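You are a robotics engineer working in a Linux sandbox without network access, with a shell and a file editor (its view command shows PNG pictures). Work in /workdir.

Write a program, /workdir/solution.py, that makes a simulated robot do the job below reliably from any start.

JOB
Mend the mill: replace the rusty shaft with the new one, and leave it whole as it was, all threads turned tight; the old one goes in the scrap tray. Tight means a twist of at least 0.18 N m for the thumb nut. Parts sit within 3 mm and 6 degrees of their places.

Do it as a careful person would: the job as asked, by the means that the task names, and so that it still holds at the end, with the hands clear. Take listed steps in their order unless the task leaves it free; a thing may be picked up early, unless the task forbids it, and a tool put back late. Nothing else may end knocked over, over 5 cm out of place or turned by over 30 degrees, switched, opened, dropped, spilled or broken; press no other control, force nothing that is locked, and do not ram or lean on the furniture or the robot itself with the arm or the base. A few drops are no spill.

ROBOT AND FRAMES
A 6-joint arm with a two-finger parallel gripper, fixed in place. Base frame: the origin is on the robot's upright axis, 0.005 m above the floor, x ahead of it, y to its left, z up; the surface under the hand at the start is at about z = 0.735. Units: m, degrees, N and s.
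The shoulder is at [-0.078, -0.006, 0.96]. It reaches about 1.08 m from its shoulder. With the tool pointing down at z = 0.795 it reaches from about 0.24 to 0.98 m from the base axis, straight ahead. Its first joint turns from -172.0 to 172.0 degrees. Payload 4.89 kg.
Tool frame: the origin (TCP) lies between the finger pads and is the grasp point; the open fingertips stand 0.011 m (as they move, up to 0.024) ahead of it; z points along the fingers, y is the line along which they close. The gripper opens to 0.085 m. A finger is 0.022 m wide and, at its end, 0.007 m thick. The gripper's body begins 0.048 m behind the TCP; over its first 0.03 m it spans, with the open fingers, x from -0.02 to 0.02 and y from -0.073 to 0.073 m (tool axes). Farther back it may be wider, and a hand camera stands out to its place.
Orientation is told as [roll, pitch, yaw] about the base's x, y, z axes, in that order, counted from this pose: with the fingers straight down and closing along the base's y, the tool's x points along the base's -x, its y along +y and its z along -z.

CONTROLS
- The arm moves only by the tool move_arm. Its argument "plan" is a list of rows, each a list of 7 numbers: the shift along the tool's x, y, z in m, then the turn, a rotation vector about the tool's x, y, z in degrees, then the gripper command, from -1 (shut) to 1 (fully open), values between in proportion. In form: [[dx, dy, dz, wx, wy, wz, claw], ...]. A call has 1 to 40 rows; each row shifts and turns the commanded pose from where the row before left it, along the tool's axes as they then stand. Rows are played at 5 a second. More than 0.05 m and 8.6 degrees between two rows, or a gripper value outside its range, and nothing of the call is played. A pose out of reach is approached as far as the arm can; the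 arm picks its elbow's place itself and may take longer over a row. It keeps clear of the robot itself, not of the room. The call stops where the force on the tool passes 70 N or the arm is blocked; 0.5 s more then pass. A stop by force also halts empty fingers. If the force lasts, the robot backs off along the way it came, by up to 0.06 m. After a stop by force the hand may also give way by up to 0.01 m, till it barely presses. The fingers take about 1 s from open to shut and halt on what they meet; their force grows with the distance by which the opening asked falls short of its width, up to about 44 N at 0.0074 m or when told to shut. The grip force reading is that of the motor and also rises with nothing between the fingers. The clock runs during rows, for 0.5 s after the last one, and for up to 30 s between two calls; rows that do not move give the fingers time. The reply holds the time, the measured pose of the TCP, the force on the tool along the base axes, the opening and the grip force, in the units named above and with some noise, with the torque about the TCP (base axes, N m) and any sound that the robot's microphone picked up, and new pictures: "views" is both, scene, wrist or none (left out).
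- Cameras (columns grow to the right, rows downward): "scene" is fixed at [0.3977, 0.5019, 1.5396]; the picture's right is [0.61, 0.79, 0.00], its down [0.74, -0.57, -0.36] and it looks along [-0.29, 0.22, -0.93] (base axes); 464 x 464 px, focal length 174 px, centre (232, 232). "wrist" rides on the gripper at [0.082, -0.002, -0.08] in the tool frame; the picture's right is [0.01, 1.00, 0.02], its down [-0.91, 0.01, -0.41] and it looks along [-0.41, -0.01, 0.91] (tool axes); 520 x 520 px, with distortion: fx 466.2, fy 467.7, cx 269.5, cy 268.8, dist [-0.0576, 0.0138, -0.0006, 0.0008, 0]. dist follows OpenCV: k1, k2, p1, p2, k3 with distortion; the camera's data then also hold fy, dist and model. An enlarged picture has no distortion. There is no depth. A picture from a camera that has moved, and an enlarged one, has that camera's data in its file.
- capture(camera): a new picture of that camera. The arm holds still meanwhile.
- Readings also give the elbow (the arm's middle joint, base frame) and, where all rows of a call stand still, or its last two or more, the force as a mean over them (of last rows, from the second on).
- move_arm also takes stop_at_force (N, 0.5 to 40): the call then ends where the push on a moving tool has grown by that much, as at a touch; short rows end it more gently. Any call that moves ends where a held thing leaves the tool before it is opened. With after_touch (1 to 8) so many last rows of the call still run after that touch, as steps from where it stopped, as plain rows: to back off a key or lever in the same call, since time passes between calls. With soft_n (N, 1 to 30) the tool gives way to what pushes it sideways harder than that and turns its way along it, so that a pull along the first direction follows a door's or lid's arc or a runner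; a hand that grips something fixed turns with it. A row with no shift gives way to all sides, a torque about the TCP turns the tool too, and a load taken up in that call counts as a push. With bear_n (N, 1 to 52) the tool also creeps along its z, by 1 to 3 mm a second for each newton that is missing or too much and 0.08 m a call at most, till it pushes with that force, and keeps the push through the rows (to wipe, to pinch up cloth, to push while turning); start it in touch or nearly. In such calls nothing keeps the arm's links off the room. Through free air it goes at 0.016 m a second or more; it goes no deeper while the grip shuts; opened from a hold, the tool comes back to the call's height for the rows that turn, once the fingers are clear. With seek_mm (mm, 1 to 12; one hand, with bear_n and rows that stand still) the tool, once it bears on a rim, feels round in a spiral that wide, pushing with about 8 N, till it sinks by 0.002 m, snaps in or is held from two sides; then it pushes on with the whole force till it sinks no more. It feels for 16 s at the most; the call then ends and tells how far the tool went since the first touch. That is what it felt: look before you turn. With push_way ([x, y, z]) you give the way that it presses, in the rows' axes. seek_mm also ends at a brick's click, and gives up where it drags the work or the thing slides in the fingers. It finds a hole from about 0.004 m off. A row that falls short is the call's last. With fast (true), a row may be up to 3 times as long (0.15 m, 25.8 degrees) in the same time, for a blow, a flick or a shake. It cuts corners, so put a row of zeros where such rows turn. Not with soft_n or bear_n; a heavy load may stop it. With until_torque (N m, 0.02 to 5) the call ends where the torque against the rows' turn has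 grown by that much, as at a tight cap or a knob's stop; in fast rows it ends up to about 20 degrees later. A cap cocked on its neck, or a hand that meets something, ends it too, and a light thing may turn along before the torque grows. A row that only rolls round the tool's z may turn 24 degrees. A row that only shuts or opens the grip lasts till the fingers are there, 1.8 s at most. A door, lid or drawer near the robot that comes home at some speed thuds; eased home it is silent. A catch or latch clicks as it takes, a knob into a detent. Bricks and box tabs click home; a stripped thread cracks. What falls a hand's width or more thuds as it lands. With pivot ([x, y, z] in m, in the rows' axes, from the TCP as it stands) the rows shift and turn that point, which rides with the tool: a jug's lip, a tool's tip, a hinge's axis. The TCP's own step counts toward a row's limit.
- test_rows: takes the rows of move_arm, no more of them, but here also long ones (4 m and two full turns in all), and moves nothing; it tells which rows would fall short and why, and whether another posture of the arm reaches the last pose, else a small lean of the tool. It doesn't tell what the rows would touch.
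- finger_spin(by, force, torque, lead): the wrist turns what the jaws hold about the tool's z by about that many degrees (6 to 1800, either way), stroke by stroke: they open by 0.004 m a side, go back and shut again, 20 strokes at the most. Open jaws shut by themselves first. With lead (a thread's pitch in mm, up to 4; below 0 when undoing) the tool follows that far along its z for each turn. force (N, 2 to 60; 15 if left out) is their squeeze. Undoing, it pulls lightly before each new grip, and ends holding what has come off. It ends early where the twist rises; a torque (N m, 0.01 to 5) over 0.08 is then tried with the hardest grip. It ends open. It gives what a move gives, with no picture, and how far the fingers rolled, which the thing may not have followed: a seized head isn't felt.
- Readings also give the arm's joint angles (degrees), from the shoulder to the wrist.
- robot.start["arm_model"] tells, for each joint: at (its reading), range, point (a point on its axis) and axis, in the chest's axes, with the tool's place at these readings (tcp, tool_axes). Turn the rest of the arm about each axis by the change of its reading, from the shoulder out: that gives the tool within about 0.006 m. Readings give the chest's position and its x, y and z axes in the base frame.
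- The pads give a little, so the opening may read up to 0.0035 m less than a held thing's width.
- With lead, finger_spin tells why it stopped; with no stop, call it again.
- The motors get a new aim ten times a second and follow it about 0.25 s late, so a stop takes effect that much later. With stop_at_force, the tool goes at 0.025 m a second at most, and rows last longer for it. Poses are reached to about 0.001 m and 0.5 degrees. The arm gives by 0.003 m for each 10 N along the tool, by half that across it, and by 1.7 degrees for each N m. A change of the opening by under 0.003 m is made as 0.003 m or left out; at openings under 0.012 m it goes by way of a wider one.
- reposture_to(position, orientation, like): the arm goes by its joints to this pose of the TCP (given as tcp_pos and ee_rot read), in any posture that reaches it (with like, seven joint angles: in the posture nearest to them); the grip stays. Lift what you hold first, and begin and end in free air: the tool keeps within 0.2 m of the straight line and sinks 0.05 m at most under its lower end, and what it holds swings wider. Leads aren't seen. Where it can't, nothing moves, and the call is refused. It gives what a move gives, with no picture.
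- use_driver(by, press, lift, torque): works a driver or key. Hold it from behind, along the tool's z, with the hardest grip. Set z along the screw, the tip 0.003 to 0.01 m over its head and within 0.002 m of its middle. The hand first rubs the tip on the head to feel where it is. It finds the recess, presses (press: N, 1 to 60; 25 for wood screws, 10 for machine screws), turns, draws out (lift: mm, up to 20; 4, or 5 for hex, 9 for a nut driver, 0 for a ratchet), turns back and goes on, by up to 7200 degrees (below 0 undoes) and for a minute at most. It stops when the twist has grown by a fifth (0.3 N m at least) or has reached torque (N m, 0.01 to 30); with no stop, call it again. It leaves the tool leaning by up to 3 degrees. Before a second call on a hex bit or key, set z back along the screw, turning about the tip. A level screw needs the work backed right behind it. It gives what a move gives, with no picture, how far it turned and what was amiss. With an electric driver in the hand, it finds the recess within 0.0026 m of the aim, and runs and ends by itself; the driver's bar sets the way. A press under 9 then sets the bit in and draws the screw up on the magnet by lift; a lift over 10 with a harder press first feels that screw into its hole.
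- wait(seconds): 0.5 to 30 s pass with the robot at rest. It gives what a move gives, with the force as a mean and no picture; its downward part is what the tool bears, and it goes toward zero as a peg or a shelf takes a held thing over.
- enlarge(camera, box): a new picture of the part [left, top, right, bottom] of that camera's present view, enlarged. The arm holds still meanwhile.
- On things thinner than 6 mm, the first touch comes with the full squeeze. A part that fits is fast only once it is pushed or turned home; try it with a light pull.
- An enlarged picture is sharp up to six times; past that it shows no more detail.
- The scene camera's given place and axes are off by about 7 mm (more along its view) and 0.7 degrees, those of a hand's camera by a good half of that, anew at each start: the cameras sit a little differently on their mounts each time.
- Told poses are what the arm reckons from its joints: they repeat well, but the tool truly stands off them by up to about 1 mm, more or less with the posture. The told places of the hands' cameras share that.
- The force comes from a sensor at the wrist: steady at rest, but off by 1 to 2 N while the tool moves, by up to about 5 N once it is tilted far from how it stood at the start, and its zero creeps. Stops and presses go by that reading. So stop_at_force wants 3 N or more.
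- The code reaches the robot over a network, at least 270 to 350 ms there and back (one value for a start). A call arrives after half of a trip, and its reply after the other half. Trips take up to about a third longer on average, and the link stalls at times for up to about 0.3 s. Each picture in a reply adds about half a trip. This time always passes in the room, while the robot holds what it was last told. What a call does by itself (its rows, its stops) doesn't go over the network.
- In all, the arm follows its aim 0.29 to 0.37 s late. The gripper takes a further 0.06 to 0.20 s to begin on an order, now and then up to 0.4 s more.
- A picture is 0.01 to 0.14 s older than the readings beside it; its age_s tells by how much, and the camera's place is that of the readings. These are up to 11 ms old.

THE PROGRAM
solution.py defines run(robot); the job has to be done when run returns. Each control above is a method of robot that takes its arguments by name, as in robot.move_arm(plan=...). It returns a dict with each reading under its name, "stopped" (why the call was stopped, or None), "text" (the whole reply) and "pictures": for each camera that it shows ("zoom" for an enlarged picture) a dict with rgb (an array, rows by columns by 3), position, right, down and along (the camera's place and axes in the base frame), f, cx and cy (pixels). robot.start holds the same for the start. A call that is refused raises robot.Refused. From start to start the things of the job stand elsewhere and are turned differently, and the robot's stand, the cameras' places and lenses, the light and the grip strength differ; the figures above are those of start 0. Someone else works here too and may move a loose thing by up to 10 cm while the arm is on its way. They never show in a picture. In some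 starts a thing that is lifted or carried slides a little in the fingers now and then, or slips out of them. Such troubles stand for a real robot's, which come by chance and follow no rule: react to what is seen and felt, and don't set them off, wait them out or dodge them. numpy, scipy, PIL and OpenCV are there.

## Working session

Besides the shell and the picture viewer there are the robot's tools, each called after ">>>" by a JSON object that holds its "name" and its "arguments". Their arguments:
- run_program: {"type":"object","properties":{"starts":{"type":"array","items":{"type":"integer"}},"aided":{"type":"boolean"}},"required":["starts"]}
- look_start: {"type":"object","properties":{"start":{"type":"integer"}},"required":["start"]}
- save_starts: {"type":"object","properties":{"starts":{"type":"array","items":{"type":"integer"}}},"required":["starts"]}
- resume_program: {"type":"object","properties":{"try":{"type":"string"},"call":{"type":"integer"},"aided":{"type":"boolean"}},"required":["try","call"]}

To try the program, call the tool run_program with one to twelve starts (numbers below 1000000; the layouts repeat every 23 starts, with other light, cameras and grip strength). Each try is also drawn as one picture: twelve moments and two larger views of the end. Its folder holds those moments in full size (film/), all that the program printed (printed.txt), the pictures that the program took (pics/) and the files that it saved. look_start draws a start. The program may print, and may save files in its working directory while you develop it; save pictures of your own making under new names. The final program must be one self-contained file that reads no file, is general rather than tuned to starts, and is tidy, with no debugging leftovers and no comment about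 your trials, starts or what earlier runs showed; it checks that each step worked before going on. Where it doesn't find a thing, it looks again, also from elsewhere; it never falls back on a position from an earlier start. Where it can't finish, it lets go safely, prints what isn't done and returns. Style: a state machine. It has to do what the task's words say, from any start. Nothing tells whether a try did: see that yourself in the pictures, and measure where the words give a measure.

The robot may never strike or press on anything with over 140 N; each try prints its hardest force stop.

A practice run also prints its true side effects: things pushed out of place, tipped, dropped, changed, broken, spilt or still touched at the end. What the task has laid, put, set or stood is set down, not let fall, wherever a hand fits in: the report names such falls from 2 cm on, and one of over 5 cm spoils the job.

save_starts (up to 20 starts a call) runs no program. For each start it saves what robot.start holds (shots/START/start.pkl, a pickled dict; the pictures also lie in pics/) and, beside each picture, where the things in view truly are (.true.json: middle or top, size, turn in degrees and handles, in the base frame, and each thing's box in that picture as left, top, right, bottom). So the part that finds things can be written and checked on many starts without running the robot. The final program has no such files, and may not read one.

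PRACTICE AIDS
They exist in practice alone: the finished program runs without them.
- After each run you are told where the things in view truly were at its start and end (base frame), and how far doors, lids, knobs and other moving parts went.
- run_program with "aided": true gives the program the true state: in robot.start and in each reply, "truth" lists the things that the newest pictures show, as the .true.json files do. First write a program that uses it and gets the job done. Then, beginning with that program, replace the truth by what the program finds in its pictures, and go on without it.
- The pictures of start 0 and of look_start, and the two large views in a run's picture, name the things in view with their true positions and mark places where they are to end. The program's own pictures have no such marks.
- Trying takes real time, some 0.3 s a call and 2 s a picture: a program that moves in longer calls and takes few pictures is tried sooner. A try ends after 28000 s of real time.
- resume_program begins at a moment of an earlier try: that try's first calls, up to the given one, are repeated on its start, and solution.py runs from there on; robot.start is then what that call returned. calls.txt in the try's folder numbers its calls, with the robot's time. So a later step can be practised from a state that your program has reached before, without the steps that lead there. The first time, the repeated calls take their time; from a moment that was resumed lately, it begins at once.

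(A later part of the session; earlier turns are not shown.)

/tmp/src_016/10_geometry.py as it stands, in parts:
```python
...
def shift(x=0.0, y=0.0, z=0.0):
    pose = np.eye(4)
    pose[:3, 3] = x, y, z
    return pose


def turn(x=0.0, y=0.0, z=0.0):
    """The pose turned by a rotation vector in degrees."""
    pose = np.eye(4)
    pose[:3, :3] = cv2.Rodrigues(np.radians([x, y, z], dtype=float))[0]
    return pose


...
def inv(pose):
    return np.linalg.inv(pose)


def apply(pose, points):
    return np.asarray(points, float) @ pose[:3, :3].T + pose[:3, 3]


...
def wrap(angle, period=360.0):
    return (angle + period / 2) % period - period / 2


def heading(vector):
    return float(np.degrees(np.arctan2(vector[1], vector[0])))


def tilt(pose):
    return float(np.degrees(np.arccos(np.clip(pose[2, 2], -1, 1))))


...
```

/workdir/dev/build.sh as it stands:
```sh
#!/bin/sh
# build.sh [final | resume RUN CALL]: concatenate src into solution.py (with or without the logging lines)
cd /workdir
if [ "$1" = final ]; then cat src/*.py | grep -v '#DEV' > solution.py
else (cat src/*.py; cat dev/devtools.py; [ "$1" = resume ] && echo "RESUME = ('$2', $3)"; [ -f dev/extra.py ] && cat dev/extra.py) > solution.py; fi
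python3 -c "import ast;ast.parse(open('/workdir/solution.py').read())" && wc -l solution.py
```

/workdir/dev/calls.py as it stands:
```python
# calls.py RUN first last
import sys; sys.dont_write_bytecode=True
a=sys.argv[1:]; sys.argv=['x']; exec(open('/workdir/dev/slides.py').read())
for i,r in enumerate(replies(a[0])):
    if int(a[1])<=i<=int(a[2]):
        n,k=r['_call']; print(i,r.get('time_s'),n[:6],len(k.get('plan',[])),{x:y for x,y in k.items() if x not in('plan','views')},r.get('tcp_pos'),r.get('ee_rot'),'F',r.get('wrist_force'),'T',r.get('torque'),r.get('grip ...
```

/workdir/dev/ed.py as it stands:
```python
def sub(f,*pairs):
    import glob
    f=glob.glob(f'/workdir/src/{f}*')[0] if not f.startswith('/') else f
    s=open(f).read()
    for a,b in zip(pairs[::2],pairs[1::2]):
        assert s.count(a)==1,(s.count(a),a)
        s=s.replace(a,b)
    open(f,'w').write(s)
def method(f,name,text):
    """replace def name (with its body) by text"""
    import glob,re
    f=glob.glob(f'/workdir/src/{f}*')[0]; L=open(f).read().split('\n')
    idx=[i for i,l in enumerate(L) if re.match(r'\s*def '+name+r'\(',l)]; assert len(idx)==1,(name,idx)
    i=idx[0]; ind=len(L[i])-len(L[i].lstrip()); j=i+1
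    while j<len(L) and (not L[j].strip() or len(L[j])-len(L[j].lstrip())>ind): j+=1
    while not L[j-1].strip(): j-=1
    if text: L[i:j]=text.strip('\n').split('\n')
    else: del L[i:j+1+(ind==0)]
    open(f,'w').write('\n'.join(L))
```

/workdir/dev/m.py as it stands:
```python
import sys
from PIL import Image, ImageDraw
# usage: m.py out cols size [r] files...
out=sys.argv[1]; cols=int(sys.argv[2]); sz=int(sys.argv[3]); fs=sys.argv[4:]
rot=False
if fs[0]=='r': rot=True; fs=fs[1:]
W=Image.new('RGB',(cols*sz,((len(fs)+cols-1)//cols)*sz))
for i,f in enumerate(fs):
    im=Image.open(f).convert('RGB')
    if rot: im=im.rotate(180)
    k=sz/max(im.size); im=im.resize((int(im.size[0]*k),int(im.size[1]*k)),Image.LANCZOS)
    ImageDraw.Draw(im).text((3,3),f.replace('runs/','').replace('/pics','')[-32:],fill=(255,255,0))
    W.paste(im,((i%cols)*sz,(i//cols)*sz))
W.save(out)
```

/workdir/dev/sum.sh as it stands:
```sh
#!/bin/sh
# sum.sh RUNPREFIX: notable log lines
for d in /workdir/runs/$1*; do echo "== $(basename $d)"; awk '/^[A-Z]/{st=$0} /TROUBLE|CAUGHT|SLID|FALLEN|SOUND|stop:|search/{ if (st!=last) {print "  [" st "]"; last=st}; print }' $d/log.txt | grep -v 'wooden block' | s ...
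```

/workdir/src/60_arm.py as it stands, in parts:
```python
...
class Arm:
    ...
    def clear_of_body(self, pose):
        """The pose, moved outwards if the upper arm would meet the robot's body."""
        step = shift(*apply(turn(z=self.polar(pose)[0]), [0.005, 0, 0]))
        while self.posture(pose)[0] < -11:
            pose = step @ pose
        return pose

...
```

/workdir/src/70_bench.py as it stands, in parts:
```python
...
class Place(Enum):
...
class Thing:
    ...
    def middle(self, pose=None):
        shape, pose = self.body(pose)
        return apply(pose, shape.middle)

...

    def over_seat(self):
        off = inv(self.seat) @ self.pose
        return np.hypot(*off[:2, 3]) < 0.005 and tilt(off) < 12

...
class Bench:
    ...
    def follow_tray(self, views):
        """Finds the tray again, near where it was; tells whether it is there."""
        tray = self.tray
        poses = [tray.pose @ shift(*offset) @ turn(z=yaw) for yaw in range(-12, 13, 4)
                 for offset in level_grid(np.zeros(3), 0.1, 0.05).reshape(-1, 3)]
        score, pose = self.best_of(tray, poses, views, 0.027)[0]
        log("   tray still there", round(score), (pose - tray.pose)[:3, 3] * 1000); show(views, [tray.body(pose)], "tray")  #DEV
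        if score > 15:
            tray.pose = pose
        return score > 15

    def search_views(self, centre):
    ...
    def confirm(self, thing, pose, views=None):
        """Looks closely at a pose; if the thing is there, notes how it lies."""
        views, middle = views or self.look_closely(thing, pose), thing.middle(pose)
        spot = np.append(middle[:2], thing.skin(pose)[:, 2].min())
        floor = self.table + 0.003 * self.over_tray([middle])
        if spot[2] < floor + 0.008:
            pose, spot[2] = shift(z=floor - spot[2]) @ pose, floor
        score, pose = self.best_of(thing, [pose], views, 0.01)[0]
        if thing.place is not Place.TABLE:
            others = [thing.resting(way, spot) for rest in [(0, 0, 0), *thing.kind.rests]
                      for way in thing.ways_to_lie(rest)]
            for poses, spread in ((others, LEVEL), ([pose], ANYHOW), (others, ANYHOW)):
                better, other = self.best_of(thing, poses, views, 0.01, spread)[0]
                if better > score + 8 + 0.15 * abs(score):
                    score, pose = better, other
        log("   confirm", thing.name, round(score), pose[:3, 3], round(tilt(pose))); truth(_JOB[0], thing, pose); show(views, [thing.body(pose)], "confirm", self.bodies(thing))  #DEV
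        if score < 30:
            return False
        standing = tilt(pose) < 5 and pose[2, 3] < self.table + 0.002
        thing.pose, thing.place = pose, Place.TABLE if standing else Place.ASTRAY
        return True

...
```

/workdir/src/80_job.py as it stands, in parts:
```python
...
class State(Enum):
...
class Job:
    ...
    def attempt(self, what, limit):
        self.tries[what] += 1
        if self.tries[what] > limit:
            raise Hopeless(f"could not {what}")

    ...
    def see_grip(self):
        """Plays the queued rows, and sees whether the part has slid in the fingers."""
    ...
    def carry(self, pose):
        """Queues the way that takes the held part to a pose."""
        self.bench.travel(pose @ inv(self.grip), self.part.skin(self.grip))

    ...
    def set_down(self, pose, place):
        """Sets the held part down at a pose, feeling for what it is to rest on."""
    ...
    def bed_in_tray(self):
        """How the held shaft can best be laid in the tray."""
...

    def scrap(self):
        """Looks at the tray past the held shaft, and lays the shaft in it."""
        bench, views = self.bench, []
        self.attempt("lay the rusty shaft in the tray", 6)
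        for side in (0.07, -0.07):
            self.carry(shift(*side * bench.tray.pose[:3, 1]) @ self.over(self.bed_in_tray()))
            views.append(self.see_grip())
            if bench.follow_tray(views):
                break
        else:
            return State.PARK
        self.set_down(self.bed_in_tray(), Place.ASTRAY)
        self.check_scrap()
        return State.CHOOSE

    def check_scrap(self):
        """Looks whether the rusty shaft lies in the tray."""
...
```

```bash
cd /workdir && ls runs/023_start26/ov | grep tray | head -4; ls runs/023_start37/ov | grep tray | head -3; f=""; for s in 26 37 38 39; do f="$f $(ls runs/023_start$s/ov/*tray0.jpg | head -2)"; done; python3 dev/m.py /tmp/m.png 4 400 $f; grep -B2 -A14 "^SCRAP" runs/023_start26/log.txt | head -50 | cut -c1-170
```

```text
135_tray0.jpg
141_tray0.jpg
141_tray1.jpg
152_tray0.jpg
140_tray0.jpg
146_tray0.jpg
146_tray1.jpg
   grip 67 gain 1 px 2.1 [-0.8518 -0.3801 1.0644] [0.1 -2.2 -0.2] w 0.0115 
      T rusty shaft true-est(mill axes) [-0.1, -0.5, 0.3] yaw -38 -37.9 tilt 0 0 [0.816, 0.932]
SCRAP rusty shaft t 461.2 call 134
   grip 65 gain 1 px 2.5 [-1.1 -0.4 1.1] [0.1 -1.6 -0.1] w 0.0115 
      T rusty shaft true-est(mill axes) [0.4, -0.2, -0.2] yaw -120 -119.9 tilt 98 97.5 [0.9, 0.952]
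   tray still there 18 [-70.3 -85.5 -0.0]
   grip 73 gain -4 px 2.1 [-1.1 -0.1 1.4] [0.0 -1.8 -0.1] w 0.0115 
      T rusty shaft true-est(mill axes) [0.5, -0.9, -0.1] yaw -128 -127.9 tilt 97 97.5 [0.775, 0.827]
   set down at -2.3 True
   tray still there 109 [69.4 85.1 -0.0]
   confirm rusty shaft 139 [0.5052 0.4085 0.7568] 98
      T rusty shaft true-est(mill axes) [0.5, -0.5, 0.2] yaw -128 -128.1 tilt 98 97.8 [0.723, 0.775]
CHOOSE rusty shaft t 490.6 call 141
LOCATE rusty shaft t 490.6 call 141
   tray 144 (array([0.6211, 0.4578, 0.7362]), 150.45287956217282, array([1.0515, 1.0008, 0.9952]))
   confirm rusty shaft 138 [0.5051 0.4084 0.7568] 98
      T rusty shaft true-est(mill axes) [0.4, -0.4, 0.2] yaw -128 -128 tilt 98 97.8 [0.723, 0.775]
--
   grip 65 gain -5 px 1.2 [-0.6 -0.1 1.3] [-0.0 -1.6 0.0] w 0.0115 
      T rusty shaft true-est(mill axes) [0.4, -0.6, -0.3] yaw -128 -128 tilt 98 97.7 [0.734, 0.786]
SCRAP rusty shaft t 531.7 call 151
   grip 63 gain 2 px 1.3 [-0.6 -0.2 1.4] [0.0 -1.7 -0.0] w 0.0115 
      T rusty shaft true-est(mill axes) [-0.0, -0.2, -0.3] yaw -120 -119.6 tilt 98 97.5 [0.9, 0.952]
   tray still there 22 [-75.2 -81.5 0.0]
   grip 73 gain -1 px 1 [-0.4657 -0.1618 1.2479] [0.0 -1.4 -0.0] w 0.0115 
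      T rusty shaft true-est(mill axes) [0.5, -0.7, 0.7] yaw -128 -128.2 tilt 98 97.5 [0.776, 0.828]
   set down at -2.9 True
   tray still there 111 [74.3 81.0 -0.0]
   confirm rusty shaft 138 [0.5003 0.4126 0.7568] 98
      T rusty shaft true-est(mill axes) [0.4, -0.4, 0.2] yaw -128 -128.3 tilt 98 97.8 [0.723, 0.775]
CHOOSE rusty shaft t 559 call 158
LOCATE rusty shaft t 559 call 158
   tray 142 (array([0.6211, 0.4581, 0.7362]), 150.41866655357836, array([1.0517, 0.9995, 0.9912]))
   confirm rusty shaft 129 [0.5002 0.4126 0.7568] 98
      T rusty shaft true-est(mill axes) [0.5, -0.3, 0.2] yaw -128 -128.4 tilt 98 97.8 [0.723, 0.775]
--
   grip 70 gain -6 px 1.9 [-0.8311 -0.0088 0.7876] [0.0 -1.7 -0.1] w 0.0115 
      T rusty shaft true-est(mill axes) [0.8, -0.6, 0.0] yaw -128 -128.3 tilt 98 97.8 [0.735, 0.787]
SCRAP rusty shaft t 600.2 call 168
   grip 60 gain -4 px 1.2 [-0.6364 0.0530 0.9488] [0.0 -1.7 -0.0] w 0.0115 
      T rusty shaft true-est(mill axes) [0.6, 0.2, 0.1] yaw -120 -119.7 tilt 98 97.5 [0.901, 0.953]
   tray still there 23 [-73.2 -82.5 -0.0]
   grip 71 gain -4 px 1.3 [-0.4823 -0.0850 0.9626] [0.1 -1.9 -0.1] w 0.0115 
      T rusty shaft true-est(mill axes) [0.1, 0.1, -0.3] yaw -130 -129.6 tilt 98 97.5 [0.775, 0.827]
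   set down at -2.6 True
   tray still there 114 [72.3 82.0 -0.0]
   confirm rusty shaft 122 [0.5029 0.4132 0.7566] 98
      T rusty shaft true-est(mill axes) [0.3, 0.3, 0.3] yaw -130 -129.8 tilt 98 97.7 [0.723, 0.775]
CHOOSE rusty shaft t 627.2 call 175
LOCATE rusty shaft t 627.2 call 175
```

View /tmp/m.png

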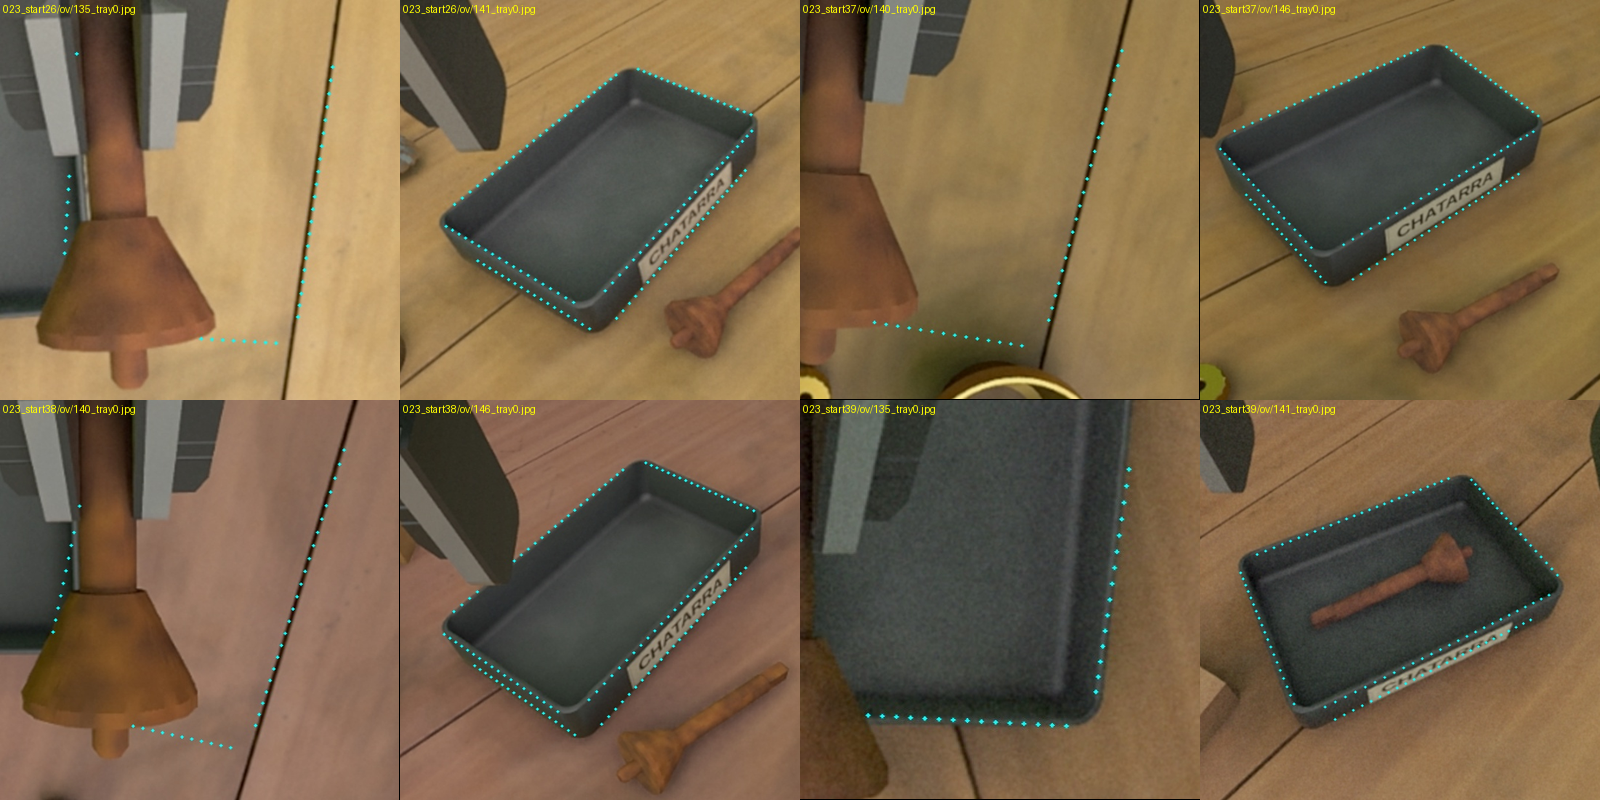

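```bash
cd /workdir && cat > /tmp/e.py <<'EOF'
import sys; sys.path.insert(0,'/workdir/dev'); sys.dont_write_bytecode=True
from ed import *
method('80','scrap','''
    def scrap(self):
        """Looks at the tray past both sides of the held shaft, and lays the shaft in it."""
        arm, bench, views = self.arm, self.bench, []
        self.attempt("lay the rusty shaft in the tray", 6)
        tool = self.bed_in_tray() @ inv(self.grip)
        for side in (0.09, -0.09):
            offset = bench.tray.middle() - apply(tool @ arm.first.told, [side, 0, 0.35])
            self.carry(arm.clear_of_body(shift(*offset) @ tool) @ self.grip)
            views.append(self.see_grip())
        if not bench.follow_tray(views):
            return State.PARK
        self.set_down(self.bed_in_tray(), Place.ASTRAY)
        self.check_scrap()
        return State.CHOOSE
''')
sub('70','''        if score > 15:
            tray.pose = pose
        return score > 15
''','''        if score > 40:
            tray.pose = pose
        return score > 40
''','''        standing = tilt(pose) < 5''','''        if thing.kind.period == 180 and pose[:3, 0] @ thing.pose[:3, 0] < 0:
            pose = pose @ turn(z=180)
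        standing = tilt(pose) < 5''')
EOF
python3 /tmp/e.py && dev/build.sh; grep -A12 "LOCATE ring" runs/023_start28/log.txt | cut -c1-150; grep -h "pressed" runs/023*/log.txt; dev/sum.sh 023 | grep -v "^  \[SCRAP" | head -120
```

```text
1933 solution.py
LOCATE ring burr t 434.5 call 127
GRASP ring burr t 434.5 call 127
   plan 0.29 ((0, 0, 21), 51.8, 66, 90, 35, 8) rel yaw -27
   seen 68 65 [-1.3 -1.1 0.1] [0.0 0.0 -0.0]
LIFT ring burr t 446 call 130
   gripped 0.054 [-0.3 -0.2 -0.4]
   grip 73 gain 2 px 1 [0.9 -0.1 -1.1] [0.1 -0.3 -0.1] w 0.054 
PARK ring burr t 451.8 call 133
   spot [0.2515 0.4532 0.7349]
   grip 84 gain 0 px 1.1 [1.2 -0.1 -1.3] [0.1 -0.2 -0.0] w 0.054 
   spot [0.2515 0.4532 0.7349]
   grip 80 gain 0 px 0.9 [0.8 0.1 -1.1] [0.0 -0.4 -0.0] w 0.054 
   set down at -0.5 True
--
LOCATE ring burr t 572.1 call 166
   confirm ring burr 261 [0.2513 0.4524 0.7350] 0
GRASP ring burr t 581.4 call 168
   plan 0.51 ((0, 0, 21), 51.8, 66, 90, 35, 8) rel yaw -19
   seen -117 -140 [6.5 3.1 -0.0] [0.0 0.0 0.0]
LOCATE ring burr t 587.3 call 169
   confirm ring burr -282 [0.2563 0.4513 0.7350] 0
   search ring burr (0, 0, 0) 351 [0.1724 0.4174 0.7350]
   on mill ring burr [(6, [0.269, 0.736, 0.81], 4), (15, [0.264, 0.728, 0.81], 2), (-19, [0.267, 0.733, 0.84], 92)]
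   confirm ring burr 299 [0.1721 0.4177 0.7350] 0
      T ring burr true-est(mill axes) [1.1, 0.1, -0.8] yaw -49 0.2 tilt 0 0 [0.734, 0.758]
GRASP ring burr t 636.9 call 178
   plan 1.96 ((0, 0, 21), 51.8, 66, 90, 35, 8) rel yaw -15
   seen 108 115 [-0.1 -1.0 0.1] [0.0 0.0 -0.0]
LIFT ring burr t 648.4 call 181
   gripped 0.0528 [-0.4 -0.1 -0.5]
   grip 80 gain 9 px 1.5 [0.2 0.0 -1.0] [0.0 -1.0 -0.0] w 0.0528 
SEAT ring burr t 653.6 call 184
   pressed True -0.1
   pressed True 0.3
   pressed True 0.3
   pressed True 0.1
   pressed True 0
== 023_start26
!! TROUBLE Hopeless('could not lay the rusty shaft in the tray')
== 023_start28
  [LOCATE ring burr t 587.3 call 169]
   search ring burr (0, 0, 0) 351 [0.1724 0.4174 0.7350]
  [SEAT left nut t 796.6 call 230]
   CAUGHT 10.1
   stop: stopped in row 3: it sank and bears again, or is held from two sides; the commanded pose i [0.2236, 0.776, 0.9179] [-1.0, 1.1, 0.7]
  [TIGHTEN right nut t 979.5 call 281]
   stop: stopped in row 4: the torque grew by the amount asked; the commanded pose is now the measu [0.3089, 0.7004, 0.9121] [-0.1, 0.4, 0.3]
== 023_start31
  [TIGHTEN right nut t 945.9 call 273]
   stop: stopped in row 4: the torque grew by the amount asked; the commanded pose is now the measu [0.3377, 0.7778, 0.9088] [-0.4, 1.3, 0.7]
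== 023_start37
!! TROUBLE Hopeless('could not lay the rusty shaft in the tray')
== 023_start38
!! TROUBLE Hopeless('could not lay the rusty shaft in the tray')
== 023_start39
  [TIGHTEN right nut t 880.8 call 262]
   stop: stopped in row 5: the torque grew by the amount asked; the commanded pose is now the measu [0.4582, 0.5458, 0.9159] [0.1, -0.6, 0.7]
== 023_start41
  [PARK left nut t 333.5 call 101]
   SOUND heard thud t 336.4
   stop: stopped in row 8: the held thing left the tool; the commanded pose is now the measured one [0.2336, 0.5293, 0.9648] [-0.4, 0.3, 0.3]
!! TROUBLE Trouble('the part left the fingers')
  [RECOVER left nut t 336.4 call 102]
   FALLEN thumb nut mill frame [-65.0, -120.0, 8.0] tilt 0 tool [-61.0, -129.0, 220.0]
   FALLEN thumb nut mill frame [162.0, -115.0, 8.0] tilt 0 tool [-61.0, -129.0, 220.0]
  [LOCATE left nut t 338.8 call 104]
   search left nut (0, 0, 0) 183 [0.2367 0.5376 0.7443]
  [LOCATE bridge bar t 694.8 call 205]
   search bridge bar (0, 0, 0) 290 [0.1527 0.5641 0.7442]
  [SEAT bridge bar t 778.4 call 224]
   SOUND heard thud t 781.3
   stop: stopped in row 9: the held thing left the tool; the commanded pose is now the measured one [0.154, 0.5647, 0.9632] [-0.6, -1.0, 0.5]
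!! TROUBLE Trouble('the part left the fingers')
  [RECOVER bridge bar t 781.3 call 225]
   FALLEN bridge bar mill frame [-138.0, -76.0, 5.0] tilt 0 tool [-142.0, -161.0, 219.0]
  [LOCATE bridge bar t 783.9 call 227]
   search bridge bar (0, 0, 0) 246 [0.2176 0.6224 0.7442]
  [TIGHTEN right nut t 1080 call 306]
   stop: stopped in row 4: the torque grew by the amount asked; the commanded pose is now the measu [0.4062, 0.5359, 0.9137] [0.7, -0.5, 0.5]
  [SEAT crank t 1378 call 401]
   CAUGHT 9.2
== 023_start7
  [PARK hopper t 337.4 call 103]
   grip 110 gain 139 px 15.3 [0.2 -3.7 6.9] [4.8 0.0 0.0] w 0.0036 SLID
  [SEAT bridge bar t 607.3 call 185]
   stop: stopped in row 4: the held thing left the tool; the commanded pose is now the measured one [0.2703, 0.4917, 0.8832] [0.0, 0.2, -0.6]
!! TROUBLE Trouble('the part left the fingers')
  [RECOVER bridge bar t 609.1 call 186]
   FALLEN bridge bar mill frame [-8.0, -280.0, 6.0] tilt 0 tool [-8.0, -277.0, 136.0]
  [LOCATE bridge bar t 611.7 call 188]
   search bridge bar (0, 0, 0) 302 [0.2680 0.4892 0.7473]
  [TIGHTEN right nut t 904.7 call 267]
   stop: stopped in row 6: the torque grew by the amount asked; the commanded pose is now the measu [0.519, 0.6295, 0.9237] [0.0, 0.8, 0.2]
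```

```bash
cd /workdir && cat > /tmp/e.py <<'EOF'
import sys; sys.path.insert(0,'/workdir/dev'); sys.dont_write_bytecode=True
from ed import *
sub('70','''        if thing.kind.period == 180 and pose[:3, 0] @ thing.pose[:3, 0] < 0:
            pose = pose @ turn(z=180)
''','','''        thing.pose, thing.place = pose, Place.TABLE if standing else Place.ASTRAY
''','''        thing.pose, thing.place = thing.same_way_round(pose), Place.TABLE if standing else Place.ASTRAY
''','''    def over_seat(self):
''','''    def same_way_round(self, pose):
        """Of the poses that look just like this one, the one least turned from the last."""
        twist = heading((inv(pose) @ self.pose)[:, 0])
        return pose @ turn(z=twist - (wrap(twist, self.kind.period) if self.kind.period else 0))

    def over_seat(self):
''')
EOF
python3 /tmp/e.py && dev/build.sh; grep -A40 "^LOCATE crank t 13" runs/023_start41/log.txt | cut -c1-170; python3 dev/calls.py 023_start41 401 412 | cut -c1-260
```

```text
1936 solution.py
LOCATE crank t 1343 call 389
   confirm crank 249 [0.2678 0.4661 0.7441] 0
      T mill crank true-est(mill axes) [0.9, -0.4, 1.2] yaw -46 -46.4 tilt 0 0.1 [0.745, 0.788]
   square 0.89 [0.5 0.6 -0.3] 9.478
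      T new shaft true-est(mill axes) [0.6, 0.3, 0.9] yaw 54 -36.4 tilt 0 0 [0.806, 0.921]
GRASP crank t 1361 call 395
   plan 2.08 ((0, 0, 2.8), 21.6, 36, 180, 0, 0.0) rel yaw 68
   seen 98 89 [0.1 -0.7 0.0] [0.0 0.0 0.0]
      T mill crank true-est(mill axes) [0.3, -0.1, 1.2] yaw -46 -46.3 tilt 0 0.1 [0.745, 0.788]
LIFT crank t 1372 call 398
   gripped 0.0209 [-0.6 -0.3 0.1]
      T mill crank true-est(mill axes) [0.3, 0.9, 1.0] yaw -47 -46.6 tilt 0 0.1 [0.745, 0.788]
   grip 81 gain 3 px 3.3 [1.0 0.3 -1.2] [0.6 2.0 -0.3] w 0.0209 
      T mill crank true-est(mill axes) [-0.4, -0.2, 1.1] yaw -47 -46.6 tilt 0 0.2 [0.757, 0.8]
SEAT crank t 1378 call 401
   grip 73 gain 10 px 0.7 [-0.0 0.2 -0.1] [0.8 -0.2 -0.3] w 0.0209 
      T mill crank true-est(mill axes) [0.5, -0.6, 1.8] yaw -37 -36.6 tilt 1 0.4 [0.933, 0.976]
   trim [0.8 0.5 0.4] [0.3 -0.2 -0.2]
   CAUGHT 9.2
   seek [-0.0025, -0.002, -0.0092] 1406
   down -0.1
   sits crank 91 0.51 [-0.1 -0.7 -0.7] [2.2 -0.4 1.0]
      T mill crank true-est(mill axes) [0.0, -0.6, 2.0] yaw -46 -45.9 tilt 2 2.8 [0.903, 0.949]
CHOOSE crank t 1414 call 410
PRESS crank t 1414 call 410
   pressed True 0.1
CHOOSE crank t 1422 call 413
INSPECT crank t 1422 call 413
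   sits hopper 344 0.14 [-0.3 -0.0 -0.2] [-0.1 -0.1 -0.0]
      T brass hopper true-est(mill axes) [0.3, 0.2, 0.4] yaw -46 -45.9 tilt 0 0 [0.832, 0.878]
   sits bridge bar 131 0.16 [-0.3 0.1 -0.2] [0.6 -0.0 -0.2]
      T bridge bar true-est(mill axes) [0.3, 0.2, 0.4] yaw 134 -45.9 tilt 0 0 [0.878, 0.886]
   sits left nut 163 0.34 [-0.1 0.4 -0.7] [0.8 0.5 -0.0]
      T thumb nut true-est(mill axes) [0.7, 0.8, 0.3] yaw 133 -45.9 tilt 0 0 [0.886, 0.9]
   sits right nut 107 0.36 [0.0 0.2 -0.8] [0.9 0.4 -0.0]
      T thumb nut true-est(mill axes) [0.6, 0.3, 0.3] yaw 85 -45.9 tilt 0 0 [0.886, 0.9]
   sits collar 80 0.22 [0.1 -0.4 -0.3] [0.6 0.4 0.0]
      T spacer collar true-est(mill axes) [1.0, -0.5, 0.6] yaw -47 -45.9 tilt 0 0 [0.886, 0.905]
   sits crank 246 0.35 [0.1 -0.7 -0.4] [-0.1 -0.6 -0.2]
      T mill crank true-est(mill axes) [0.0, -0.6, 2.0] yaw -46 -45.9 tilt 2 2.8 [0.903, 0.949]
   tray still there 102 [0.1 -0.2 0.0]
401 1377.5 move_a 2 {} [0.2675, 0.4671, 0.7826] [0.0, 0.2, 133.6] F [0.4, -1.2, -2.0] T [0.25, 0.08, -0.03] 0.0209 
402 1382.4 move_a 18 {} [0.3678, 0.5772, 0.9587] [0.5, 0.5, 143.6] F [-0.1, -1.4, 0.0] T [0.27, 0.01, -0.01] 0.0209 
403 1384.4 move_a 3 {} [0.3678, 0.577, 0.9519] [0.5, 0.5, 143.6] F [0.4, -0.7, -0.9] T [0.17, 0.1, -0.01] 0.0209 
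404 1386.0 move_a 3 {} [0.3682, 0.576, 0.9515] [0.0, 0.3, 143.6] F [0.7, -0.9, -1.1] T [0.18, 0.15, -0.01] 0.0209 
405 1388.5 move_a 12 {'stop_at_force': 4.0} [0.3682, 0.5762, 0.9407] [0.0, 0.4, 143.6] F [0.5, -1.4, 0.3] T [0.23, 0.07, 0.0] 0.0209 stopped in row 8: the force on the tool changed by
406 1406.0 move_a 3 {'bear_n': 6, 'seek_mm': 3} [0.3658, 0.5742, 0.9314] [-1.9, 2.4, 145.5] F [7.9, 11.4, 3.9] T [0.34, -0.13, 0.04] 0.0209 
407 1407.4 move_a 2 {} [0.3658, 0.5743, 0.9314] [-1.6, 2.5, 145.6] F [7.5, 10.1, 0.5] T [0.36, -0.02, 0.04] 0.0209 
408 1409.0 move_a 2 {'stop_at_force': 4.0} [0.3659, 0.5746, 0.9314] [-1.6, 2.5, 145.6] F [1.4, 0.8, 0.4] T [0.22, 0.1, 0.01] 0.0209 stopped in row 2: the force on the tool changed by
409 1410.8 move_a 4 {} [0.3672, 0.5753, 0.9314] [0.0, 0.8, 134.1] F [1.5, 1.6, -1.0] T [0.03, -0.18, -0.01] 0.0209 
410 1413.7 move_a 9 {} [0.3668, 0.5746, 0.9763] [0.2, 0.4, 134.1] F [0.4, -1.1, -0.3] T [0.2, 0.07, -0.03] 0.0363 
411 1416.9 move_a 7 {} [0.3684, 0.5749, 0.9567] [-0.1, 0.2, 134.1] F [0.3, -0.4, 0.1] T [0.1, 0.06, -0.02] 0.0123 
412 1419.9 move_a 10 {'stop_at_force': 4} [0.3684, 0.5753, 0.9415] [0.0, 0.2, 134.1] F [1.3, -1.0, 1.1] T [0.18, 0.15, -0.01] 0.0123 stopped in row 10: the force on the tool changed b
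```

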